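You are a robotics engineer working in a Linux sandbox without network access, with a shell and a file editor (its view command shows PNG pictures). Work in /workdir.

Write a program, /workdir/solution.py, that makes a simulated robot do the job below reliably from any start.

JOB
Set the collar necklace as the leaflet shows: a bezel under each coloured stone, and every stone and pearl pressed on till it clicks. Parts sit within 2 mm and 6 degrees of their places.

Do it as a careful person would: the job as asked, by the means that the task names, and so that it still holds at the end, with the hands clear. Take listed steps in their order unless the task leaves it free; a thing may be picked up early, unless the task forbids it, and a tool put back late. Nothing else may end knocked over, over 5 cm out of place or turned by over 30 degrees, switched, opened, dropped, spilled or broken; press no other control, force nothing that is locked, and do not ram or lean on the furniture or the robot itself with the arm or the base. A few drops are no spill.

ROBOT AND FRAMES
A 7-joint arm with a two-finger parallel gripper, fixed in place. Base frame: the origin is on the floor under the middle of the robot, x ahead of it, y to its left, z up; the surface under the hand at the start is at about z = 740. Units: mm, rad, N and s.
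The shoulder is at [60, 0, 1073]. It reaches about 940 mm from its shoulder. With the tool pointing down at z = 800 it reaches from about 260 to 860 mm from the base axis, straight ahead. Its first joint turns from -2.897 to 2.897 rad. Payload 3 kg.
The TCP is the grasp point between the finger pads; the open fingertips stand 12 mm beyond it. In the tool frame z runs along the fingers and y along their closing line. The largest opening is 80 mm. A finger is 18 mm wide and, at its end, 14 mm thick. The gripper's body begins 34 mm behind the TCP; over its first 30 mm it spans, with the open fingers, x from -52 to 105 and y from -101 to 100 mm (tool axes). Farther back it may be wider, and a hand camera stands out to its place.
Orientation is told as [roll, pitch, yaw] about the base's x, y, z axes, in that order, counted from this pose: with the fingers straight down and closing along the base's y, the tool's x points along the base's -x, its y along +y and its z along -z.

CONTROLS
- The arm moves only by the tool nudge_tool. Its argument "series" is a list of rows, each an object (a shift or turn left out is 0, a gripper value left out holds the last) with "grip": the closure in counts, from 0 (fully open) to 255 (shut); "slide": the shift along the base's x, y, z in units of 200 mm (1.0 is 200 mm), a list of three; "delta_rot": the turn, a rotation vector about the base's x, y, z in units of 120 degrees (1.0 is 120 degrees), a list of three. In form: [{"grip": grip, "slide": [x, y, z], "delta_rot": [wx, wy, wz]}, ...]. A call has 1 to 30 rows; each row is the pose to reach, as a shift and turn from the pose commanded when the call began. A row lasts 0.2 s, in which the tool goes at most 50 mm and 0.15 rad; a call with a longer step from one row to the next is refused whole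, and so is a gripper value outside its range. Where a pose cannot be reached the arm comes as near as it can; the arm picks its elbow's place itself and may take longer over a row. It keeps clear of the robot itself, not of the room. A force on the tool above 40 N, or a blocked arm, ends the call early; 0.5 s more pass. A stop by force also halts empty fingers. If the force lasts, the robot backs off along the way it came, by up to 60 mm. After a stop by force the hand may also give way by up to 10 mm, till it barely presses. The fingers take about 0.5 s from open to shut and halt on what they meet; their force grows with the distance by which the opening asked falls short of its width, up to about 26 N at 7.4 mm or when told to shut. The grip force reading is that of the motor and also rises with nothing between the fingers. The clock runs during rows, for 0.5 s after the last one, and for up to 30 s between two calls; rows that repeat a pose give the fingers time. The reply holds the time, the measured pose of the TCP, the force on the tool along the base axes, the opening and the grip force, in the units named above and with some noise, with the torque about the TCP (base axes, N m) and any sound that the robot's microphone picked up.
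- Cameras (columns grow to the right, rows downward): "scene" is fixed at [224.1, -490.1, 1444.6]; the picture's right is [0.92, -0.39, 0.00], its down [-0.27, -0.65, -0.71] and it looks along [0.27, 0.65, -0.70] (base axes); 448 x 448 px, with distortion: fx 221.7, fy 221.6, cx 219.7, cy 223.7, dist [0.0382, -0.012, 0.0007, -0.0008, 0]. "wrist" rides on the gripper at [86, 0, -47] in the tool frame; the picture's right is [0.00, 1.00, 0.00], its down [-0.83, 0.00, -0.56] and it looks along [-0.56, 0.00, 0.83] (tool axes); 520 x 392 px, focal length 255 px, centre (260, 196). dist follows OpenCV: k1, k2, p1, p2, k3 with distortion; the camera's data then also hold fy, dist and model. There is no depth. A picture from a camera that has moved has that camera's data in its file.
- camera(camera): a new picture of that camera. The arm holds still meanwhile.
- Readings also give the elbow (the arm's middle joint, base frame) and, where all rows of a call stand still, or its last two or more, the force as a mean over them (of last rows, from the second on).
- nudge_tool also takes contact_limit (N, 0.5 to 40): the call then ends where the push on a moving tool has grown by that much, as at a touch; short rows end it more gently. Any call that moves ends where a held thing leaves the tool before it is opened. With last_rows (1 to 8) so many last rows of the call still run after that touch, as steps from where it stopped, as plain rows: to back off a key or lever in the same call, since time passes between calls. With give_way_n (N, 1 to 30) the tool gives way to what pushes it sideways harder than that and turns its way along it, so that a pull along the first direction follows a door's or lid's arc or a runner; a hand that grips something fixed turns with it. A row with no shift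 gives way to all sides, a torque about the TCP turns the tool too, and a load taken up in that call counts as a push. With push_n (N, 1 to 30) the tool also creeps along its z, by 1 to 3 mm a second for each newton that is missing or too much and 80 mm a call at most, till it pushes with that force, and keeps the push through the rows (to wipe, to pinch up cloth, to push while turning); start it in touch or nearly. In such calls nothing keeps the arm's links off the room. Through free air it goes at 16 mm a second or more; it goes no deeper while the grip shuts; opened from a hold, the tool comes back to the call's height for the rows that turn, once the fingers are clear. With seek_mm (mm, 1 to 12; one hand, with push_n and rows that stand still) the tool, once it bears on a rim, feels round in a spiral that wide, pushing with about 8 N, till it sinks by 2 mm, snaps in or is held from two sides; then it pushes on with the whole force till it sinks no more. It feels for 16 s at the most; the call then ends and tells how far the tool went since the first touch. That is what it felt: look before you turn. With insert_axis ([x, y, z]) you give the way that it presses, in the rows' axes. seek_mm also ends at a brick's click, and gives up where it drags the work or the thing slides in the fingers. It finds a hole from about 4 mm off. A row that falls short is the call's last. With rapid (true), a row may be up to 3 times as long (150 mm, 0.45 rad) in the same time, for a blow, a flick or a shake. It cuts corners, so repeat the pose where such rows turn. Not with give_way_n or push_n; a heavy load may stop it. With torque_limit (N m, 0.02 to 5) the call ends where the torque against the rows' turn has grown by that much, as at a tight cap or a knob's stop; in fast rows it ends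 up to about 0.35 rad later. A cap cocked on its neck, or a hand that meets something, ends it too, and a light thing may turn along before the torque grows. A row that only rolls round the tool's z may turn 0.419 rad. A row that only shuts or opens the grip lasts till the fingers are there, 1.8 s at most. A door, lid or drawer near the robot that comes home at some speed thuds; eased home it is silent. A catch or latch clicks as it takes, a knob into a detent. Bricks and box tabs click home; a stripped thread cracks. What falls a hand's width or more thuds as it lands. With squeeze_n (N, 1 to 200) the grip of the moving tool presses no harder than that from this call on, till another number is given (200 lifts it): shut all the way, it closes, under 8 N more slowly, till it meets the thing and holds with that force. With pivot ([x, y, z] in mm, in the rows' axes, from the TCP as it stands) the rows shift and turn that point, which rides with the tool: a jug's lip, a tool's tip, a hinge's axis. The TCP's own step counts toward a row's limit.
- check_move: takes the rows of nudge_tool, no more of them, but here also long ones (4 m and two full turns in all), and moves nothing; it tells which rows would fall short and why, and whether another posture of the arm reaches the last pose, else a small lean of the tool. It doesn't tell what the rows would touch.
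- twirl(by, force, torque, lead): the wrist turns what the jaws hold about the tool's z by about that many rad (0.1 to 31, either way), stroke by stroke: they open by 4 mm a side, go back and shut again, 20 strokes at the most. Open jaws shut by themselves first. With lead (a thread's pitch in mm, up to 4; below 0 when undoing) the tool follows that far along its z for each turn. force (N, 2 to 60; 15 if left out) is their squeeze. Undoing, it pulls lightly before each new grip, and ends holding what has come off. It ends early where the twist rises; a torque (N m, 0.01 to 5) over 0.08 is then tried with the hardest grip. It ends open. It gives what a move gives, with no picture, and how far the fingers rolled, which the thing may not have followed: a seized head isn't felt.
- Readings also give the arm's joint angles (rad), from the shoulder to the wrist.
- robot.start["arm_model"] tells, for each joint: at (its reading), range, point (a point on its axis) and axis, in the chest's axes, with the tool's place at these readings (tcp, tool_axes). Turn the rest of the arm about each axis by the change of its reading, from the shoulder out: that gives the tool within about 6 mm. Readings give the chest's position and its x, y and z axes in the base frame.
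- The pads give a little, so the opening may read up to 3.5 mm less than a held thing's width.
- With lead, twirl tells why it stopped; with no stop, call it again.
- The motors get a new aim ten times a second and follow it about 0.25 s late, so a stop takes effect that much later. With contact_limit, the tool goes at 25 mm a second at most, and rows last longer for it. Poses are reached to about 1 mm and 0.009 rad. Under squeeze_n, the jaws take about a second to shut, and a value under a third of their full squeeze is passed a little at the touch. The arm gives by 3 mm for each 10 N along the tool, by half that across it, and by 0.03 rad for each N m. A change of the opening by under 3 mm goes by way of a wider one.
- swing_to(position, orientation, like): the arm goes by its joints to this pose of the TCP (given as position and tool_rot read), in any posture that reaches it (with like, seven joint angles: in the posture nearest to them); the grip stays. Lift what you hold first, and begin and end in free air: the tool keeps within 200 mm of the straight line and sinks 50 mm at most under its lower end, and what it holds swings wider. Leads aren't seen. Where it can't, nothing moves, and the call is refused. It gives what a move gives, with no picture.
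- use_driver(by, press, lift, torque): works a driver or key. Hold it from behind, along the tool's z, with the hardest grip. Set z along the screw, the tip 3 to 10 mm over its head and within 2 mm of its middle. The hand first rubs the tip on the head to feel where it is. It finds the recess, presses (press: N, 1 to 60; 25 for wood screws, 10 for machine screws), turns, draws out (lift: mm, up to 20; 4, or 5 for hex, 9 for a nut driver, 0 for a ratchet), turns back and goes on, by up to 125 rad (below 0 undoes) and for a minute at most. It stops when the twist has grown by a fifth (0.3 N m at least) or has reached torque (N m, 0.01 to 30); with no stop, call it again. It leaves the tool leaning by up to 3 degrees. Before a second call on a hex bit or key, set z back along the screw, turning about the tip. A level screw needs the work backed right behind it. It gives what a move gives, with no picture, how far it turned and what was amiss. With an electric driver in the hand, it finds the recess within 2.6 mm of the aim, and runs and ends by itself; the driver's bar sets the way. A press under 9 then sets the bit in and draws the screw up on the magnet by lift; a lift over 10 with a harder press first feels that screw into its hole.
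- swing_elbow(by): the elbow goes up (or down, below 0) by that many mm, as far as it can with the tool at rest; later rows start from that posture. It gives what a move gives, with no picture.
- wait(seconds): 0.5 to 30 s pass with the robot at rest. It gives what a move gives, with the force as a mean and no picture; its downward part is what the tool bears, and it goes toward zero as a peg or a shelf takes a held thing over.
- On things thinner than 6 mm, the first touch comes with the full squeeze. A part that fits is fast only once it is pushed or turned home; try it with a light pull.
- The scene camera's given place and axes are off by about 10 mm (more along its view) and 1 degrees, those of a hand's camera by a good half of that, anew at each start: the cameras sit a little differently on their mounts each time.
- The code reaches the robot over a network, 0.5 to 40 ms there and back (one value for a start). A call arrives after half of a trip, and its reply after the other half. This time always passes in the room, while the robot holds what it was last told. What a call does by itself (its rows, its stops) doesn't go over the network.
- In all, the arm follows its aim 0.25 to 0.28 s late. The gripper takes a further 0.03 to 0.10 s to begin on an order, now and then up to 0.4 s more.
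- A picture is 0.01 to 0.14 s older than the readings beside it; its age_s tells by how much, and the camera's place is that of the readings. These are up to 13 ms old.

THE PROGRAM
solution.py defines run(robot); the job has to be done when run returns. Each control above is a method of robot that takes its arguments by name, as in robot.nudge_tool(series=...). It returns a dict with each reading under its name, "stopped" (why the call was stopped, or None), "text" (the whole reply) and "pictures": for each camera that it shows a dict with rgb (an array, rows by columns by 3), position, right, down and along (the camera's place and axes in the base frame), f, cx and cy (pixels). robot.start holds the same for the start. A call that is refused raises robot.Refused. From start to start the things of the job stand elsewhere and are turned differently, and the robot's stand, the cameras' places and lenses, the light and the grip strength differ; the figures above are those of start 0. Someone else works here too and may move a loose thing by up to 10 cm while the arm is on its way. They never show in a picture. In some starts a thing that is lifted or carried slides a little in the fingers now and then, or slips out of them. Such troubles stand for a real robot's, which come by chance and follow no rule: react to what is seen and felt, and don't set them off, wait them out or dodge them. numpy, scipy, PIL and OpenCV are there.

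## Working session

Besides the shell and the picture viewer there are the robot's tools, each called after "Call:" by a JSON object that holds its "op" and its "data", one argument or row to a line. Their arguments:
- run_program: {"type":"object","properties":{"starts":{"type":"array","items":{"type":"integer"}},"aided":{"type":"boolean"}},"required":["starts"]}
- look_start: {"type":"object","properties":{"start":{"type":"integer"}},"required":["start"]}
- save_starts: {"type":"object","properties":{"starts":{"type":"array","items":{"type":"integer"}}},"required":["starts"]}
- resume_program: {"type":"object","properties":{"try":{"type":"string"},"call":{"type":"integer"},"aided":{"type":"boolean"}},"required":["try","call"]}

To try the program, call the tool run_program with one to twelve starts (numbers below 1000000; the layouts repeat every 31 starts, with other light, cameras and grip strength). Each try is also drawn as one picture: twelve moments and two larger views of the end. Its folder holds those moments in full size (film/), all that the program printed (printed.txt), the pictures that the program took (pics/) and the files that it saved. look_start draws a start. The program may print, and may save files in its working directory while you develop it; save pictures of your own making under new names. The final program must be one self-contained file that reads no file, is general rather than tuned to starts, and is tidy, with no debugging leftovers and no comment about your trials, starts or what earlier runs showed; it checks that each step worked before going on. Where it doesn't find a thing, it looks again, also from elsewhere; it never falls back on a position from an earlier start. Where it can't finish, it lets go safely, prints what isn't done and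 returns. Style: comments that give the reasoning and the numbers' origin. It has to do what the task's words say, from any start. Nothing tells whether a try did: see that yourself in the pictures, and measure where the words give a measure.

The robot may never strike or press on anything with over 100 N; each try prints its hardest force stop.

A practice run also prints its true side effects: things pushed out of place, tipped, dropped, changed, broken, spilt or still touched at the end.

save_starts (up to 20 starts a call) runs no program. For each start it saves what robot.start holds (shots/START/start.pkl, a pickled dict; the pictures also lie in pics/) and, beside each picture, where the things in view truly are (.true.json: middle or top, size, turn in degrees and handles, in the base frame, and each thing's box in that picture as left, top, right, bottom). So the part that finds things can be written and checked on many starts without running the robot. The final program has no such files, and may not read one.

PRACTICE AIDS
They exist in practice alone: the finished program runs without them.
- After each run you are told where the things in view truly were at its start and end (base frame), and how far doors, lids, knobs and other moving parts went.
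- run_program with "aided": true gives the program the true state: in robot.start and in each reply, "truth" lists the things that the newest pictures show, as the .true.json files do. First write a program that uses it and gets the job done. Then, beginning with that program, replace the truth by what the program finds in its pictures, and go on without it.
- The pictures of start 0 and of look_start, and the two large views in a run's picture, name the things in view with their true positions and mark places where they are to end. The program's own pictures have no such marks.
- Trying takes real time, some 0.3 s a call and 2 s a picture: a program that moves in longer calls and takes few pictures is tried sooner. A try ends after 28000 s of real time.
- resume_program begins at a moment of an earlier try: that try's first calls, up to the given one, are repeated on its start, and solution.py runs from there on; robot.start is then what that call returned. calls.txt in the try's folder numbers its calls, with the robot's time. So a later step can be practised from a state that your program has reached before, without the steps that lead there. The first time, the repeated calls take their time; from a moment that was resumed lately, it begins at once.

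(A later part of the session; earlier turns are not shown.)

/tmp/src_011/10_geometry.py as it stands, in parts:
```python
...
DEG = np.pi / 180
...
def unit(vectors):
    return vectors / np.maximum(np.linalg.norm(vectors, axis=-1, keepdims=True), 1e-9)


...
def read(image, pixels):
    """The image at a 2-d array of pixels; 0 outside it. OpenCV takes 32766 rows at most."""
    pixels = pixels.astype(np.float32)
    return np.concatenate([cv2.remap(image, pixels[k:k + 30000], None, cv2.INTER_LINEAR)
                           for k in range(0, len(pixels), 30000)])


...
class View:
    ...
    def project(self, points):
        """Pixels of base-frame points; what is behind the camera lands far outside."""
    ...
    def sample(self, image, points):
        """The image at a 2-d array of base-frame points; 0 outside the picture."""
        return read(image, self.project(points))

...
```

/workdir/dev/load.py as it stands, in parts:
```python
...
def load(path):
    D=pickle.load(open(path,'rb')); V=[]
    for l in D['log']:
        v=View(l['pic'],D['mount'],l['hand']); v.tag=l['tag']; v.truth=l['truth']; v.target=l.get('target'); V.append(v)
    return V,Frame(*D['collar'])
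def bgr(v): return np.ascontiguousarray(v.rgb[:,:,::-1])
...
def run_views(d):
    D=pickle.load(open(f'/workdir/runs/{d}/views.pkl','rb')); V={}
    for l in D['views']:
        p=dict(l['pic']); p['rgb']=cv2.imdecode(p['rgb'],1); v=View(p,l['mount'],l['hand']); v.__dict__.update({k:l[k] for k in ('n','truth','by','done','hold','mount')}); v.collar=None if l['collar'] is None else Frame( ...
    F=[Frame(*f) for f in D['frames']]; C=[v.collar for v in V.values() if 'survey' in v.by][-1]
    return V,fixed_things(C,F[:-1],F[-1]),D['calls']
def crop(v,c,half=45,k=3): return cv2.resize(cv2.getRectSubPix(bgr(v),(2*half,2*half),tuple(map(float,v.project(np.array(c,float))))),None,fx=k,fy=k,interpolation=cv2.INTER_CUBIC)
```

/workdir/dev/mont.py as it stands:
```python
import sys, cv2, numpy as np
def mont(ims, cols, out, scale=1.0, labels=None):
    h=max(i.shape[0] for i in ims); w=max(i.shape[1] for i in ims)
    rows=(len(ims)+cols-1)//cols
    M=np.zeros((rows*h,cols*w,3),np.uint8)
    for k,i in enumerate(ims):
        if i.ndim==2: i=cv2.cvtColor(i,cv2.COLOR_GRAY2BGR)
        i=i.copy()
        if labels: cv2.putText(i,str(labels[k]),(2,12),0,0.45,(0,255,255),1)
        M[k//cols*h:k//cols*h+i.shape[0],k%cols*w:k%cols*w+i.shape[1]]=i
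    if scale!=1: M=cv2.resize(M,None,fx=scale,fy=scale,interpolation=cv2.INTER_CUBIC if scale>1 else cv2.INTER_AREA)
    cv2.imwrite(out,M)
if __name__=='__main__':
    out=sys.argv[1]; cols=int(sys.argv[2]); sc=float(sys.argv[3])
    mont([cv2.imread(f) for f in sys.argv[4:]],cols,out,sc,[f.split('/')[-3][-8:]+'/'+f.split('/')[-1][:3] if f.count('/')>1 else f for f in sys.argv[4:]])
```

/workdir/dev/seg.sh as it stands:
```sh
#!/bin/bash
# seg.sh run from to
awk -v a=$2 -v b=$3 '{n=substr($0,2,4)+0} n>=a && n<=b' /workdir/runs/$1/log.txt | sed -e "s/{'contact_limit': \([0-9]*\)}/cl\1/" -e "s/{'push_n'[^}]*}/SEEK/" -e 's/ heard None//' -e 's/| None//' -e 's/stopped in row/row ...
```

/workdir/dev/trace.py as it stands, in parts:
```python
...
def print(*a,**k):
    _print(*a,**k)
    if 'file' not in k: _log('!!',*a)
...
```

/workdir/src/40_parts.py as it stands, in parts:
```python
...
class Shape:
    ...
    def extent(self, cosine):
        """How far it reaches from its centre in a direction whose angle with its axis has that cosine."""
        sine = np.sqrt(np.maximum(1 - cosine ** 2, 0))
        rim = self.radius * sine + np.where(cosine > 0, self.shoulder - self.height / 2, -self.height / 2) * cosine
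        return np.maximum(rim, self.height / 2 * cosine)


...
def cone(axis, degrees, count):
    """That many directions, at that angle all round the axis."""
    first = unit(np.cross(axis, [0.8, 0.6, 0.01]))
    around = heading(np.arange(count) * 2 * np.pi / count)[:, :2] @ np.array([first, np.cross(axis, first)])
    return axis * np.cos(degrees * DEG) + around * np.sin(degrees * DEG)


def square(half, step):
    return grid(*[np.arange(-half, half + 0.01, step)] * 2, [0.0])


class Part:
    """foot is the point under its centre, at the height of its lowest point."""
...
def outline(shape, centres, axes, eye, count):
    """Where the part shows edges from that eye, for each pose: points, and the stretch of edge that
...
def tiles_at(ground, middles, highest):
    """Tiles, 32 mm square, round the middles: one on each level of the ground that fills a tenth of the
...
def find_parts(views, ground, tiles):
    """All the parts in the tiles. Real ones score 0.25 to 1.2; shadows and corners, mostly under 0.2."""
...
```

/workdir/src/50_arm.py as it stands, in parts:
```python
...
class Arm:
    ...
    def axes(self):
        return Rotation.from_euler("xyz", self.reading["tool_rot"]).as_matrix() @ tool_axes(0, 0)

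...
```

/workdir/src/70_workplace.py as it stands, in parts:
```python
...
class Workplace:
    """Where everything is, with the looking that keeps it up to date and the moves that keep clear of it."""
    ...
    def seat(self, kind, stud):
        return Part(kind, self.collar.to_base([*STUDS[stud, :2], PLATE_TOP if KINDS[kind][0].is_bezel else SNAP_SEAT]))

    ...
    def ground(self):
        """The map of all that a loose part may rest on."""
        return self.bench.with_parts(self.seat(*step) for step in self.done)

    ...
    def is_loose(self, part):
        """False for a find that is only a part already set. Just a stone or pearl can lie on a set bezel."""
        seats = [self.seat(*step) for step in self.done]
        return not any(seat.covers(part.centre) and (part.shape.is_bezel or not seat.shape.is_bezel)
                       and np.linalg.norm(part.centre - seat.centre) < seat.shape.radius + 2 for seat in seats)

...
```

```bash
cd /workdir; cat > dev/tr.sh <<'EOF'
#!/bin/bash
for d in "$@"; do echo "== $d"; grep '!!\|DROP' /workdir/runs/$d/log.txt | grep -v 'slipped' | awk '{printf "%s ", substr($0,2,4)+0; print substr($0,15,70)}' | sed 's/!! //; s/ for stud//' | uniq -f1 | tr '\n' ';' | cut -c1-1300; echo; done
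EOF
chmod +x dev/tr.sh; dev/tr.sh 012_start{8,12,3,14}
```

```text
== 012_start8
43 DROP large gold bezel [-92. -43.  66.];104 DROP gold bezel [-81.  76.  67.];188 DROP silver bezel [-105.  -96.   64.];246 DROP silver bezel [-51. 130.  59.];308 silver bezel 6: it is not where it was seen;347 silver bezel 6: none was found;558 DROP red stone [-107.  -87.   70.];566 red stone 3: it is no longer there;579 red stone 3: the fingers met something on the way down;624 DROP teal stone [-104.  -41.   77.];654 DROP teal stone [-103.   41.   76.];722 DROP orange stone [-50. 164.  66.];775 DROP pearl [-64. -82.  71.];849 DROP pearl [-46.  64.  72.];905 Not done: silver bezel on stud 6.;905 Not done: purple stone on stud 6.;905 16 of 18 parts are set.;

== 012_start12
45 DROP large gold bezel [-112.   -0.   68.];78 gold bezel 1: the fingers shut to 0 mm, not 27;91 DROP gold bezel [  -4. -189.   95.];145 DROP silver bezel [ -48. -101.   68.];175 silver bezel 0: it doesn't go on;305 silver bezel 0: the collar is not where it was;344 silver bezel 0: this grip leaves no room at the stud;377 DROP silver bezel [-76. -31.  61.];436 DROP silver bezel [-48. 101.  68.];473 DROP red stone [-112.    0.   77.];561 DROP teal stone [-104.   41.   77.];627 DROP orange stone [-81. -76.  76.];659 DROP orange stone [-81.  76.  76.];709 DROP pearl [-122.   84.   95.];771 DROP pearl [-35. -88.  69.];814 pearl 10: it is no longer there;835 pearl 10: a pearl leaves no room for the fingers;842 pearl 10: it is no longer there;873 Not done: silver bezel on stud 0.;873 Not done: purple stone on stud 0.;873 Not done: pearl on stud 10.;873 15 of 18 parts are set.;

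== 012_start3
64 DROP gold bezel [-82. -76.  69.];130 DROP silver bezel [-96. 155.  53.];185 DROP silver bezel [-104.   41.   69.];215 silver bezel 4: this grip leaves no room at the stud;324 DROP red stone [-138.  -90.   66.];441 DROP orange stone [-83.  76.  76.];457 orange stone 5: it is not where it was seen;543 DROP purple stone [-72. -88.  76.];671 DROP pearl [-77.  23.  75.];698 pearl 10: from close by it is a silver bezel;725 DROP pearl [ -13. -153.   95.];756 Not done: silver bezel on stud 4.;756 Not done: teal stone on stud 4.;756 16 of 18 parts are set.;

== 012_start14
45 DROP large gold bezel [ -80. -165.   56.];70 gold bezel 1: it is no longer there;98 DROP gold bezel [-82. -76.  68.];132 DROP gold bezel [-90. 119.  65.];201 DROP silver bezel [ -59. -115.   61.];261 DROP silver bezel [-48. 100.  69.];354 DROP teal stone [ -46. -128.   71.];401 DROP orange stone [  1. 167.  58.];448 DROP purple stone [-48. 101.  76.];454 purple stone 6: it is not where it was seen;500 DROP pearl [-48. -65.  72.];506 pearl 7: a purple stone leaves no room for the fingers;510 pearl 7: from close by it is a orange stone;521 pearl 7: this grip leaves no room at the stud;611 DROP pearl [-91.  62.  95.];757 Not done: pearl on stud 7.;757 Not done: pearl on stud 9.;757 16 of 18 parts are set.;
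```

```bash
cd /workdir; dev/seg.sh 012_start8 300 347 200 | grep -v 'collar 0' | head -24; echo; dev/seg.sh 012_start12 145 182 200; echo;  dev/seg.sh 012_start3 185 216 220
```

```text
306 board [-17.7,-264.0,0.0] 0.1
306 board [-39.7,275.5,0.0] 0.13
306 survey 13 cpu 61
306      orange stone [47.4,377.2,14.7] tilt 1 sc 0.76 TRUE snap stone d=[0.9,0.3,0.5] tilt=0 z=[746.0,763.0]
306      orange stone [87.6,424.3,8.5] tilt 0 sc 0.73 TRUE snap stone d=[0.9,0.0,0.7] tilt=0 z=[740.0,757.0]
306      pearl [-29.5,335.4,12.8] tilt 2 sc 0.88 TRUE snap stone d=[-62.4,-1.6,2.4] tilt=0 z=[746.0,763.0]
306      pearl [-153.4,430.8,7.2] tilt 6 sc 0.84 TRUE snap pearl d=[-0.0,-0.4,0.0] tilt=0 z=[740.0,753.0]
306      pearl [-72.3,217.6,12.8] tilt 2 sc 0.79 TRUE snap pearl d=[-0.1,-0.6,0.5] tilt=0 z=[746.0,759.0]
306      pearl [-162.8,-188.9,7.0] tilt 4 sc 0.60 TRUE snap pearl d=[-0.4,-0.7,0.2] tilt=0 z=[740.0,753.0]
306      pearl [-199.5,9.1,8.5] tilt 78 sc 0.20 TRUE large bezel d=[87.2,-8.5,21.7] tilt=0 z=[766.0,774.0]
306      purple stone [-172.2,276.2,8.7] tilt 1 sc 0.77 TRUE snap stone d=[0.0,0.2,0.5] tilt=0 z=[740.0,757.0]
306      purple stone [-160.5,-240.1,9.1] tilt 3 sc 0.52 TRUE snap stone d=[0.1,0.5,0.2] tilt=0 z=[740.0,757.0]
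306      red stone [-84.5,-433.7,9.0] tilt 0 sc 0.60 TRUE large snap stone d=[0.2,-0.2,0.2] tilt=0 z=[740.0,758.0]
306      silver bezel [-106.6,-142.1,8.9] tilt 25 sc 0.31 TRUE bezel d=[-1.4,-0.7,5.4] tilt=63 z=[735.0,772.0]
306      teal stone [-92.4,334.3,14.9] tilt 3 sc 0.67 TRUE snap stone d=[0.5,-0.2,0.3] tilt=0 z=[746.0,763.0]
306      teal stone [8.2,-243.2,14.5] tilt 0 sc 0.61 TRUE snap stone d=[-0.6,-0.1,0.7] tilt=0 z=[746.0,763.0]
308   inspect [-106.6,-142.1,8.9] 150 1 cpu 0.9 [('pearl',0.6,4),('pearl',0.41,93)]
308 !! silver bezel for stud 6: it is not where it was seen
311   inspect [-106.6,-142.1,0.0] 260 1 cpu 5.6 [('teal stone',0.78,2),('purple stone',0.52,3),('pearl',0.6,4),('pearl',0.48,92),('pearl',0.28,80)]
311 == silver bezel 6
313   inspect [-29.5,335.4,12.8] 150 1 cpu 0.6 [('pearl',0.98,1)]
315   inspect [-153.4,430.8,7.2] 150 1 cpu 0.5 [('pearl',0.86,1)]
317   inspect [-72.3,217.6,12.8] 150 1 cpu 0.6 [('pearl',0.94,1)]
319   inspect [-162.8,-188.9,7.0] 150 1 cpu 0.7 [('pearl',0.68,1)]

145 DROP silver bezel [ -48. -101.   68.]
146    call {} pos [-50.9,-103.2,67.9] F [-0.2,0.5,0.2] w 0.0 24.7 | FAKE the held thing left the tool
146 !! silver bezel for stud 0: the part slipped out of the fingers
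149   inspect [27.7,-156.7,0.0] 260 1 cpu 1.6 [('silver bezel',0.89,0),('pearl',0.98,0),('pearl',0.41,111),('pearl',0.36,103)]
149 == silver bezel 0
151   inspect [31.4,-323.4,9.5] 150 1 cpu 0.7 [('silver bezel',1.36,2),('red stone',0.48,0)]
151   grasp  ('[31.5,-323.0,20.5] yaw 0 lean 1',8.0)
153   study silver bezel [31.8,-322.9,10.0] tilt 2 sc 1.17 TRUE bezel d=[-0.2,0.3,0.1] tilt=0 z=[746.0,753.0] 2
153   grasp  ('[31.5,-322.9,20.5] yaw 0 lean 1',8.0)
155    call cl4 pos [31.3,-323.5,31.5] F [0.5,0.0,0.7] w 35.0 0.0 
156    call cl4 pos [32.3,-323.1,31.5] F [0.9,0.2,-0.2] w 35.0 0.1 
157    call cl4 pos [32.3,-323.1,31.5] F [-0.6,-0.7,0.3] w 35.0 0.0 
158    call cl4 pos [31.4,-322.8,20.4] F [0.5,-1.2,-0.3] w 35.0 0.0 
159   holds 26.4 off [-0.3,-0.0,10.4] axis [0.01,-0.03,-1.0] true=True
160   over TRUE bezel d=[-0.7,-0.1,-0.1] tilt=1 z=[793.0,801.0]
161   collar 0.45 [-0.3 -1.7] 0.0
162    call cl4 pos [-47.4,-101.1,51.1] F [1.0,-0.1,-1.0] w 26.4 34.1 
163    call cl4 pos [-48.1,-100.4,50.9] F [0.0,1.1,0.5] w 26.4 34.1 
164    call cl4 pos [-48.2,-100.3,52.1] F [-0.3,1.1,0.0] w 26.4 33.6 
165    call cl4 pos [-49.1,-101.4,51.8] F [1.3,-0.4,0.3] w 26.4 34.6 
166    call cl9 pos [-48.5,-101.5,48.0] F [0.6,-0.3,1.4] w 26.4 33.7 | row 5: CONTACT
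167    call SEEK pos [-48.7,-104.6,47.8] F [0.7,3.2,9.4] w 26.3 34.3 
167   pressed False off [2.5,-3.0,7.5] [-48.7,-104.6,47.8] yaw -51 lean -0 TRUE bezel d=[-1.4,0.7,0.7] tilt=0 z=[766.0,774.0]
168   over TRUE bezel d=[-0.8,-0.0,-0.1] tilt=0 z=[791.0,799.0]
169   collar 0.36 [ 0.3 -0. ] 0.0
170    call cl4 pos [-48.6,-100.7,48.9] F [-0.1,-0.6,-0.3] w 26.3 34.0 
171    call cl4 pos [-48.6,-100.7,50.2] F [-0.7,-0.9,-0.2] w 26.3 33.9 
172    call cl4 pos [-48.8,-100.7,51.3] F [0.4,0.4,-0.4] w 26.3 33.6 
173    call cl4 pos [-48.8,-100.7,51.3] F [0.8,-0.4,0.8] w 26.3 34.2 
174    call cl9 pos [-47.4,-101.3,47.9] F [0.0,-0.9,1.8] w 26.3 34.0 | row 4: CONTACT
175    call SEEK pos [-47.7,-104.2,47.6] F [2.4,0.8,8.0] w 26.3 34.1 
175   pressed False off [2.9,-2.1,7.4] [-47.7,-104.2,47.6] yaw -50 lean -0 TRUE bezel d=[-0.6,0.5,0.7] tilt=0 z=[766.0,773.0]
175 !! silver bezel for stud 0: it doesn't go on
176   set down [-47.1,-189.1,20.2] yaw -50 lean -0
178    call cl3 pos [-46.6,-189.8,20.4] F [0.2,0.0,-0.2] w 26.3 33.9 | row 4: CONTACT
180 == silver bezel 0
182   inspect [-47.0,-189.3,9.5] 150 1 cpu 1.0 [('silver bezel',1.38,4),('pearl',0.98,0),('pearl',0.41,111)]
182   grasp  ('[-46.8,-190.3,20.9] yaw 60 lean 4',8.0)

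185 DROP silver bezel [-104.   41.   69.]
186    call {} pos [-103.4,44.2,68.5] F [0.0,-0.5,-0.4] w 0.1 32.9 | FAKE the held thing left the tool
186 !! silver bezel for stud 4: the part slipped out of the fingers
189   inspect [-117.4,-53.9,0.0] 260 1 cpu 7.9 [('silver bezel',0.95,46),('teal stone',0.67,5),('pearl',0.27,2)]
189 == silver bezel 4
191   inspect [-107.1,35.9,38.1] 150 1 cpu 2.6 [('silver bezel',1.21,2),('pearl',0.27,2)]
191   grasp  ('[-103.5,40.9,42.0] yaw 30 lean -36',8.0)
193   study silver bezel [-104.7,40.3,32.3] tilt 2 sc 0.87 TRUE bezel d=[0.2,-0.3,-2.2] tilt=0 z=[766.0,774.0] 2
193   grasp  ('[-101.6,42.1,42.0] yaw 30 lean -36',8.0)
195    call cl4 pos [-102.8,42.0,52.3] F [0.0,-0.4,0.7] w 35.0 0.1 
196    call cl4 pos [-102.8,41.9,52.8] F [-0.1,0.3,-0.1] w 35.0 0.2 
197    call cl4 pos [-101.2,41.2,53.4] F [0.4,0.0,-0.1] w 35.0 0.0 
198    call cl4 pos [-101.9,41.7,43.3] F [-0.4,0.5,0.2] w 35.0 0.1 
199    call cl4 pos [-102.6,41.0,42.1] F [0.2,-0.8,0.2] w 35.0 0.1 
200   holds 25.5 off [-4.1,0.0,9.2] axis [0.57,-0.03,-0.82] true=False
200   set down [-106.7,204.4,21.7] yaw 40 lean -26
202    call cl3 pos [-105.4,204.0,24.3] F [0.7,0.2,0.8] w 25.5 42.0 | row 5: CONTACT
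204 == silver bezel 4
206   inspect [-107.0,204.2,9.5] 150 1 cpu 1.0 [('silver bezel',1.27,4),('orange stone',0.62,26)]
206   grasp  ('[-104.7,204.4,20.9] yaw 0 lean 2',8.0)
208   study silver bezel [-104.4,204.5,10.4] tilt 4 sc 1.03 TRUE bezel d=[-0.8,0.5,-0.3] tilt=0 z=[746.0,753.0] 2
208   grasp  ('[-104.7,204.5,20.9] yaw 0 lean 2',8.0)
210    call cl4 pos [-105.5,205.3,31.5] F [-0.6,-0.8,-0.3] w 35.1 0.1 
211    call cl4 pos [-103.7,203.9,31.5] F [-0.5,1.1,-0.1] w 35.1 0.1 
212    call cl4 pos [-104.8,204.6,31.3] F [-0.4,-0.1,-0.2] w 35.1 0.1 
213    call cl4 pos [-103.2,203.7,21.3] F [0.4,0.4,-0.7] w 35.1 0.1 
214    call cl4 pos [-104.0,204.6,20.3] F [-0.8,-0.6,-0.6] w 35.1 0.0 
215   holds 26.0 off [0.6,-0.0,9.9] axis [0.0,-0.06,-1.0] true=True
215 !! silver bezel for stud 4: this grip leaves no room at the stud
216   set down [-106.4,204.2,20.2] yaw 0 lean -0
```

```bash
cd /workdir; for r in 011 012; do echo $r picks $(cat runs/${r}_*/log.txt | grep -c 'holds') presses $(cat runs/${r}_*/log.txt | grep -c 'pressed') seeks $(cat runs/${r}_*/log.txt | grep -c 'push_n'); done; cat > /tmp/a.py <<'EOF'
import pickle,glob,numpy as np
np.set_printoptions(suppress=True,precision=2)
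for run in ('011','012'):
  from collections import defaultdict
  S=defaultdict(list); N=defaultdict(list)
  for f in sorted(glob.glob(f'/workdir/runs/{run}_*/views.pkl')):
    c=pickle.load(open(f,'rb'))['calls']; k=0
    for a,b in zip(c,c[1:]):
        if b['by'][-1]=='trim' and not b['stopped']:
            k+=1; S[b['by'][0]].append(np.r_[b['rows'][-1]-a['aim'],a['pos']-a['aim'],b['pos']-b['rows'][-1],b['pos']-a['pos']])
        elif k: N[a['by'][0]].append(k); k=0
  for k,v in S.items():
    v=np.array(v); d=v[:,:2].ravel(); e=v[:,3:5].ravel(); e2=v[:,6:8].ravel()
    A=np.c_[e,d]; x=np.linalg.lstsq(A,e2,rcond=None)[0]
    print(run,k,len(v),np.bincount(N[k]),'keep,perd',x,'res',(e2-A@x).std().round(2),'d',d.std().round(2),'moved',v[:,9:11].std().round(2))
EOF
python3 /tmp/a.py; cat > /tmp/b.py <<'EOF'
exec(open('/workdir/dev/load.py').read())
V,G,_=run_views('012_start12'); C=G.collar
ims=[bgr(V[149])]; 
for n in V:
    if 812<=n<=814: ims.append(bgr(V[n]))
V8,G8,_=run_views('012_start8'); ims.append(bgr(V8[308]))
mont(ims,2,'view/a.png',1.25)
EOF
python3 /tmp/b.py; dev/seg.sh 012_start12 808 820 220; grep 'pearl' runs/012_start12/log.txt | grep -v 'inspect\|==\|!!\|study\|over\|pressed' | cut -c1-120 | tail -14
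```

```text
011 picks 282 presses 216 seeks 69
012 picks 227 presses 111 seeks 43
011 pick 556 [  0  80  40 132] keep,perd [0.73 0.03] res 0.48 d 1.02 moved 1.36
011 press 509 [  0  48  16 143] keep,perd [0.69 0.02] res 0.48 d 0.92 moved 1.1
012 pick 442 [  0 130  39  78] keep,perd [ 0.57 -0.06] res 0.53 d 0.63 moved 1.02
012 press 248 [ 0 24  7 70] keep,perd [0.54 0.07] res 0.46 d 0.41 moved 0.77
808    call cl9 pos [-72.6,21.9,44.6] F [3.1,-2.1,6.0] w 13.8 33.9 heard snap 
808   pressed True off [0.4,0.1,-0.2] [-72.8,22.1,42.3] yaw 160 lean -0 TRUE snap pearl d=[0.6,0.8,0.6] tilt=3 z=[769.0,783.0]
810 == pearl 10
812   inspect [-135.6,-115.6,32.3] 150 1 cpu 1.6 [('pearl',0.32,121),('pearl',0.21,89)]
812   grasp  ('[-135.6,-114.3,39.4] yaw -90 lean 13',8.0)
814 !! pearl for stud 10: it is no longer there
817   inspect [-135.6,-115.6,0.0] 260 1 cpu 12.6 [('pearl',0.45,90),('pearl',0.39,90),('pearl',0.36,90),('pearl',0.32,92),('teal stone',0.28,29),('pearl',0.32,90),('pearl',0.31,90),('pearl',0.31,90),('pearl',0.31,89),('p
817 == pearl 10
819   inspect [-62.1,-140.7,31.4] 150 1 cpu 3.4 [('pearl',0.45,90),('pearl',0.39,90),('pearl',0.31,90),('pearl',0.31,89),('pearl',0.27,90),('pearl',0.25,20)]
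819   grasp  ('[-62.1,-140.7,39.0] yaw 15 lean 0',8.0)
[  34   44.2]      pearl [33.1, -185.8, 12.8] tilt 2 sc 0.88 TRUE snap pearl d=[0.0, 0.1, 0.3] tilt=0 z=[746.0, 759.0]
[  34   44.2]      pearl [-182.0, 193.1, 7.1] tilt 5 sc 0.79 TRUE snap pearl d=[0.4, 0.4, 0.0] tilt=0 z=[740.0, 753.0]
[  34   44.2]      pearl [-154.1, 263.8, 7.3] tilt 7 sc 0.78 TRUE snap pearl d=[-0.1, 0.8, -0.2] tilt=0 z=[740.0, 753.0]
[  34   44.2]      pearl [116.0, 242.1, 6.5] tilt 0 sc 0.67 TRUE snap pearl d=[-0.0, 0.6, 0.6] tilt=0 z=[740.0, 753.0]
[ 336  624.2]      pearl [29.3, -186.3, 12.8] tilt 2 sc 0.87 TRUE snap pearl d=[0.1, -0.2, 0.3] tilt=0 z=[746.0, 759.0]
[ 336  624.2]      pearl [-150.2, 266.5, 7.7] tilt 10 sc 0.81 TRUE snap pearl d=[0.1, 0.7, -0.6] tilt=0 z=[740.0, 753.0]
[ 336  624.2]      pearl [-179.3, 196.3, 6.8] tilt 2 sc 0.77 TRUE snap pearl d=[0.5, 0.3, 0.3] tilt=0 z=[740.0, 753.0]
[ 336  624.2]      pearl [119.6, 239.8, 6.8] tilt 3 sc 0.65 TRUE snap pearl d=[-0.1, 0.6, 0.3] tilt=0 z=[740.0, 753.0]
[ 513  905.8]      pearl [29.0, -186.4, 12.8] tilt 2 sc 0.84 TRUE snap pearl d=[-0.1, 0.2, 0.3] tilt=0 z=[746.0, 759.0]
[ 513  905.8]      pearl [-178.9, 197.1, 6.7] tilt 1 sc 0.76 TRUE snap pearl d=[0.7, 0.2, 0.4] tilt=0 z=[740.0, 753.0]
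[ 513  905.8]      pearl [-149.6, 267.1, 7.3] tilt 6 sc 0.65 TRUE snap pearl d=[0.0, 0.6, -0.2] tilt=0 z=[740.0, 753.0]
[ 513  905.8]      pearl [119.8, 240.3, 6.7] tilt 1 sc 0.61 TRUE snap pearl d=[0.4, 0.5, 0.5] tilt=0 z=[740.0, 753.0]
[ 709 1231.4] DROP pearl [-122.   84.   95.]
[ 771 1337.5] DROP pearl [-35. -88.  69.]
```

View /workdir/view/a.png

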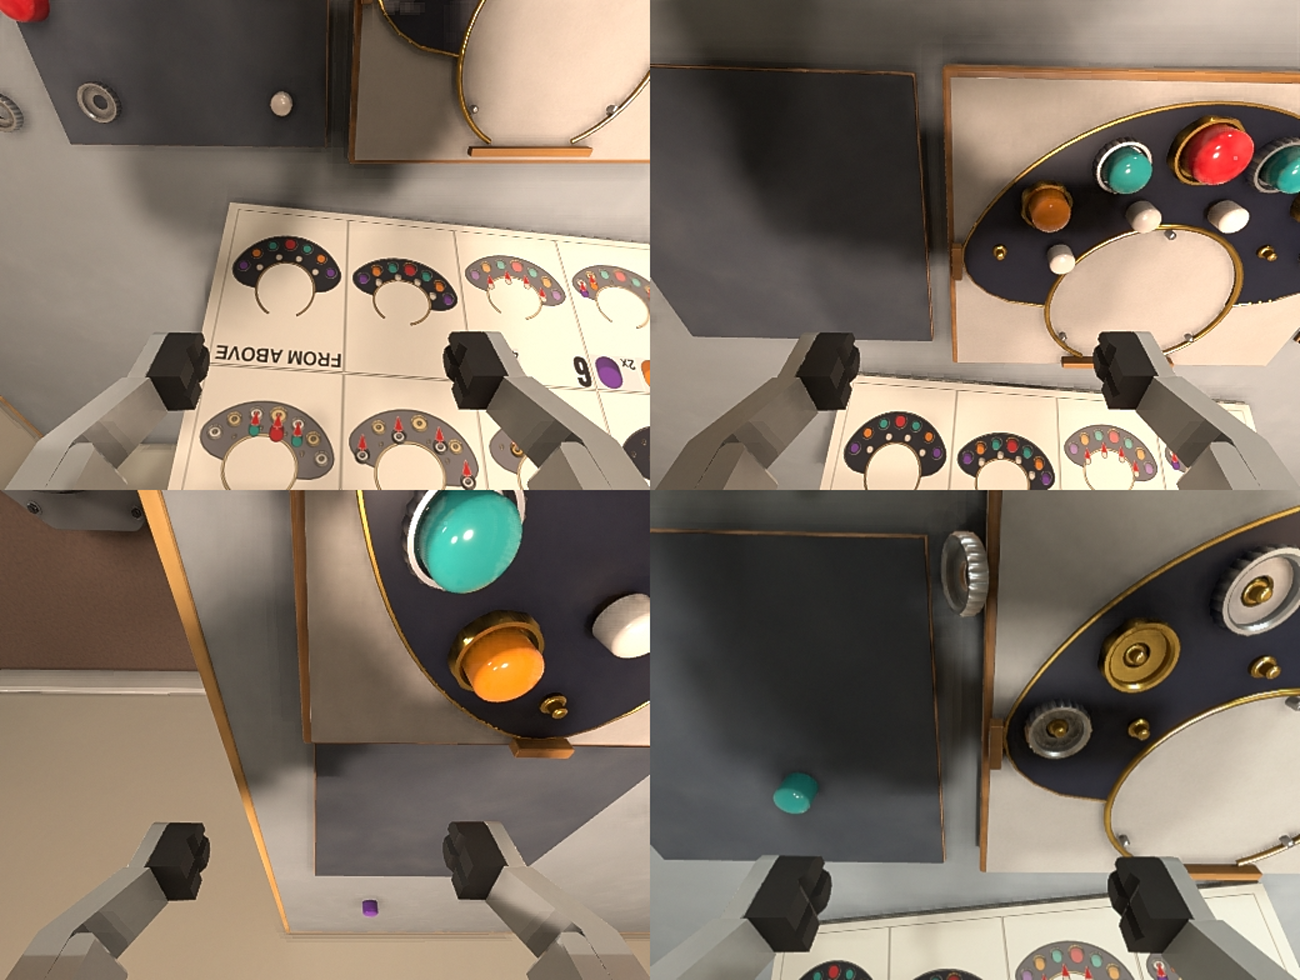

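```bash
cd /workdir; cat > dev/finds.py <<'EOF'
exec(open('/workdir/dev/load.py').read())
out=[]
for d in sys.argv[2:]:
    V,G,_=run_views(d); W=Workplace(None); W.bench=G
    L=[v for v in V.values() if 'inspect' in v.by]; k=0
    for v in L:
        wide=v.eye[2]>960
        k+=1
        if not wide and k%3: continue
        W.collar,W.done,W.loose=v.collar,v.done,[]
        ax=v.axes[:,2]; mid=v.eye+ax*(v.eye[2]-750)/-ax[2]; mid=mid-0.35*(mid-v.eye)*[1,1,0]
        g=W.ground(); tiles=tiles_at(g,mid+square(128 if wide else 64,32)@v.collar.axes.T,36)
        for p in find_parts([v],g,tiles):
            if not W.is_loose(p): continue
            T=[t for t in v.truth if 'snap' in t['name'] or 'bezel' in t['name']]
            t=min(T,key=lambda t:np.linalg.norm((np.array(t['centre'])-p.centre)[:2])) if T else None
            real=t is not None and np.linalg.norm((np.array(t['centre'])-p.centre)[:2])<7
            out.append(dict(d=d,n=v.n,kind=p.kind,foot=p.foot,axis=p.axis,score=p.score,real=real and t['name'],wide=wide,full=len(v.truth)>=16))
pickle.dump(out,open(sys.argv[1],'wb')); print(len(out))
EOF
export OMP_NUM_THREADS=1; time (python3 dev/finds.py /tmp/f1.pkl 012_start{8,3,9} & python3 dev/finds.py /tmp/f2.pkl 012_start{12,1,14}; wait)
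```

```text
200
211
real	3m27.446s
user	6m40.216s
sys	0m8.360s
```

```bash
cd /workdir; cat > /tmp/a.py <<'EOF'
exec(open('/workdir/dev/load.py').read())
F=pickle.load(open('/tmp/f1.pkl','rb'))+pickle.load(open('/tmp/f2.pkl','rb')); VV={d:run_views(d)[0] for d in {f['d'] for f in F}}
def feats(p,v):
    pts,runs=outline(p.shape,p.centre[None],p.axis[None],v.eye,48); pts,runs=pts[0],runs[0]
    px=v.project(pts); x,y=(v.project(pts+runs*.1)-px).T; L=np.hypot(x,y)+1e-9
    w=np.c_[y*y-x*x,-2*x*y]/(L*L)[:,None]; e=(read(v.edges,px[None])[0]*w).sum(1)
    ang=np.arctan2(y,x)
    S=[]
    for a in np.arange(0,180,15)*DEG:
        k=L*np.clip(np.cos(2*(ang-a)),0,1)**2; S.append((k*e).sum()/k.sum())
    S=np.array(S); return S.min(),np.sort(S)[:6].mean()
for f in F:
    p=Part(f['kind'],f['foot'],f['axis'],f['score']); f['p']=p; f['m'],f['m2']=feats(p,VV[f['d']][f['n']])
R=[f for f in F if f['real']]; Gh=[f for f in F if not f['real']]
print(len(R),len(Gh))
for key in ('score','m','m2'):
    print(key,'real',np.percentile([f[key] for f in R],[0,2,5,10,25,50]).round(2),'other',np.percentile([f[key] for f in Gh],[25,50,75,90,100]).round(2))
Gh.sort(key=lambda f:-f['m2']); R.sort(key=lambda f:f['m2'])
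sel=[f for f in Gh if f['score']<0.6][:42]+R[:18]
mont([crop(VV[f['d']][f['n']],f['p'].centre,32,2) for f in sel],10,'view/a.png',1,[f"{f['kind'][:3]}{f['score']:.2f} {f['m']:.2f} {f['m2']:.2f}".replace('0.','.') for f in sel])
pickle.dump([{k:f[k] for k in f if k!='p'} for f in F],open('/tmp/F.pkl','wb'))
EOF
python3 /tmp/a.py
```

```text
253 158
score real [0.2  0.33 0.38 0.45 0.63 0.76] other [0.25 0.3  0.38 0.52 0.98]
m real [0.08 0.17 0.25 0.32 0.43 0.54] other [0.04 0.13 0.24 0.37 0.82]
m2 real [0.16 0.26 0.31 0.36 0.47 0.58] other [0.12 0.21 0.29 0.42 0.84]
```

View /workdir/view/a.png

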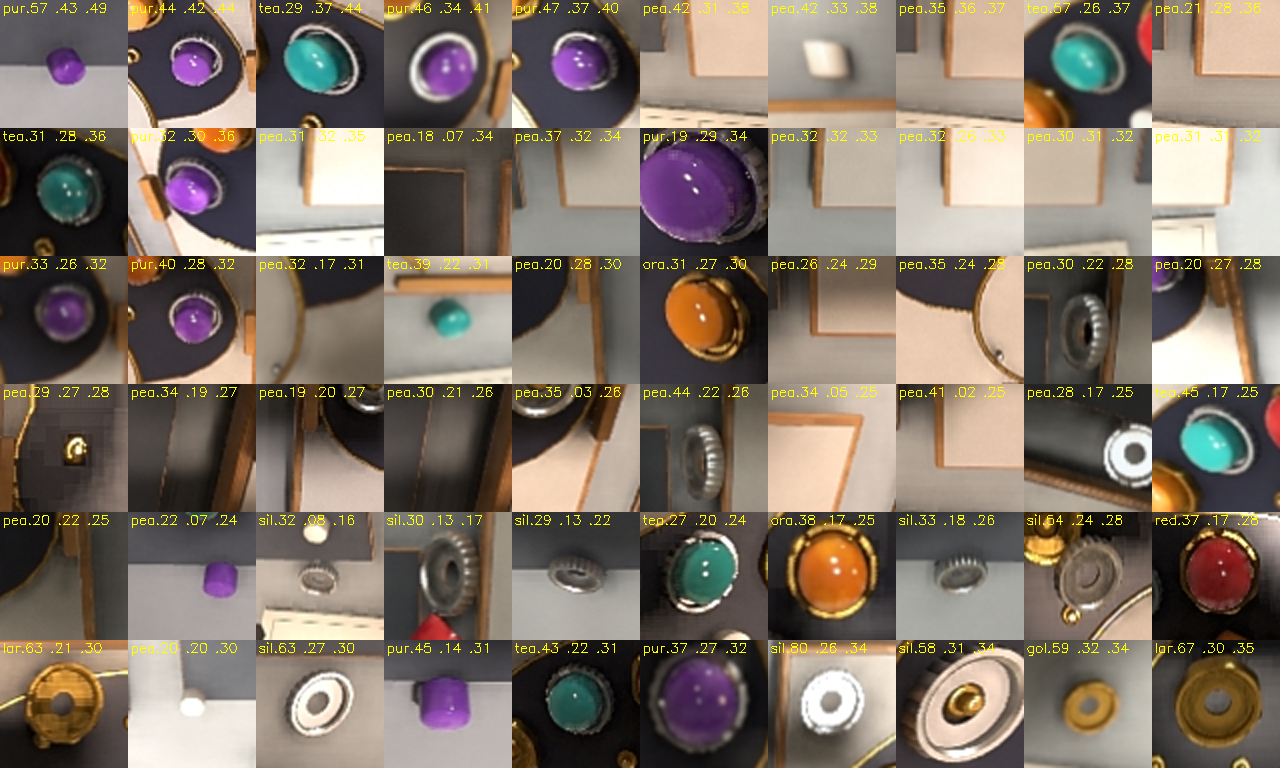

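```bash
cd /workdir; cat > /tmp/a.py <<'EOF'
exec(open('/workdir/dev/load.py').read())
F=pickle.load(open('/tmp/F.pkl','rb')); VV={d:run_views(d)[0] for d in {f['d'] for f in F}}
def feats(p,v):
    pts,runs=outline(p.shape,p.centre[None],p.axis[None],v.eye,48); pts,runs=pts[0],runs[0]
    px=v.project(pts); x,y=(v.project(pts+runs*.1)-px).T; L=np.hypot(x,y)+1e-9
    w=np.c_[y*y-x*x,-2*x*y]/(L*L)[:,None]; e=(read(v.edges,px[None])[0]*w).sum(1)
    d=px-v.project(p.centre); ang=np.arctan2(d[:,1],d[:,0])
    o=[]
    for half in (45,70,90):
        S=[]
        for a in np.arange(0,360,15)*DEG:
            k=L*(np.cos(ang-a)>np.cos(half*DEG)); S.append((k*e).sum()/k.sum())
        o.append(min(S))
    # region contrast
    rs=cone(unit(v.eye-p.centre),90,16); r=p.shape.extent(rs@p.axis)[:,None]
    im=np.log(cv2.GaussianBlur(v.rgb,(0,0),.7).astype(np.float32)+12)
    a,b,c=v.sample(im,p.centre+np.array([rs*r*.45,rs*r*.8,rs*(r+2.5)]))
    o.append(np.percentile(np.maximum(np.abs(a-c).max(1),np.abs(b-c).max(1)),25))
    return o
W=Workplace(None); K=[]
for f in F:
    p=Part(f['kind'],f['foot'],f['axis'],f['score']); f['p']=p; v=VV[f['d']][f['n']]; f['x']=feats(p,v)
    W.collar=v.collar
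    ray=unit(p.centre-v.eye)
    if any(np.linalg.norm(np.cross(s.centre-p.centre,ray))<s.shape.radius and (p.shape.is_bezel or not s.shape.is_bezel) for s in [W.seat(*x) for x in v.done]): continue
    K.append(f)
for name,sel in (('pearl',lambda f:f['kind']=='pearl'),('others',lambda f:f['kind']!='pearl')):
    R=[f for f in K if f['real'] and sel(f)]; Gh=[f for f in K if not f['real'] and sel(f)]; print(name,len(R),len(Gh))
    for k in range(4): print(k,'real',np.percentile([f['x'][k] for f in R],[0,3,10,25,50]).round(2),'other',np.percentile([f['x'][k] for f in Gh],[25,50,75,85,95,100]).round(2))
Gh=sorted([f for f in K if not f['real']],key=lambda f:-f['x'][1]); R=sorted([f for f in K if f['real']],key=lambda f:f['x'][1])
sel=Gh[:30]+R[:20]
mont([crop(VV[f['d']][f['n']],f['p'].centre,32,2) for f in sel],10,'view/a.png',1,[f"{f['kind'][:2]}{f['score']:.2f} {f['x'][1]:.2f} {f['x'][3]:.2f}".replace('0.','.') for f in sel])
EOF
python3 /tmp/a.py
```

```text
pearl 72 133
0 real [-0.04  0.23  0.29  0.43  0.64] other [-0.02  0.02  0.12  0.18  0.61  0.77]
1 real [0.01 0.3  0.4  0.51 0.67] other [0.03 0.08 0.18 0.22 0.67 0.8 ]
2 real [0.11 0.34 0.45 0.55 0.69] other [0.05 0.13 0.23 0.27 0.67 0.79]
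3 real [0.12 0.2  0.33 0.56 0.73] other [0.05 0.15 0.28 0.34 0.88 1.37]
others 175 9
0 real [0.1  0.15 0.24 0.33 0.44] other [0.07 0.14 0.2  0.2  0.28 0.33]
1 real [0.12 0.23 0.28 0.38 0.49] other [0.11 0.15 0.24 0.33 0.4  0.43]
2 real [0.15 0.26 0.31 0.41 0.52] other [0.13 0.17 0.28 0.37 0.44 0.47]
3 real [0.15 0.32 0.45 0.6  0.74] other [0.25 0.35 0.6  0.78 0.91 0.97]
```

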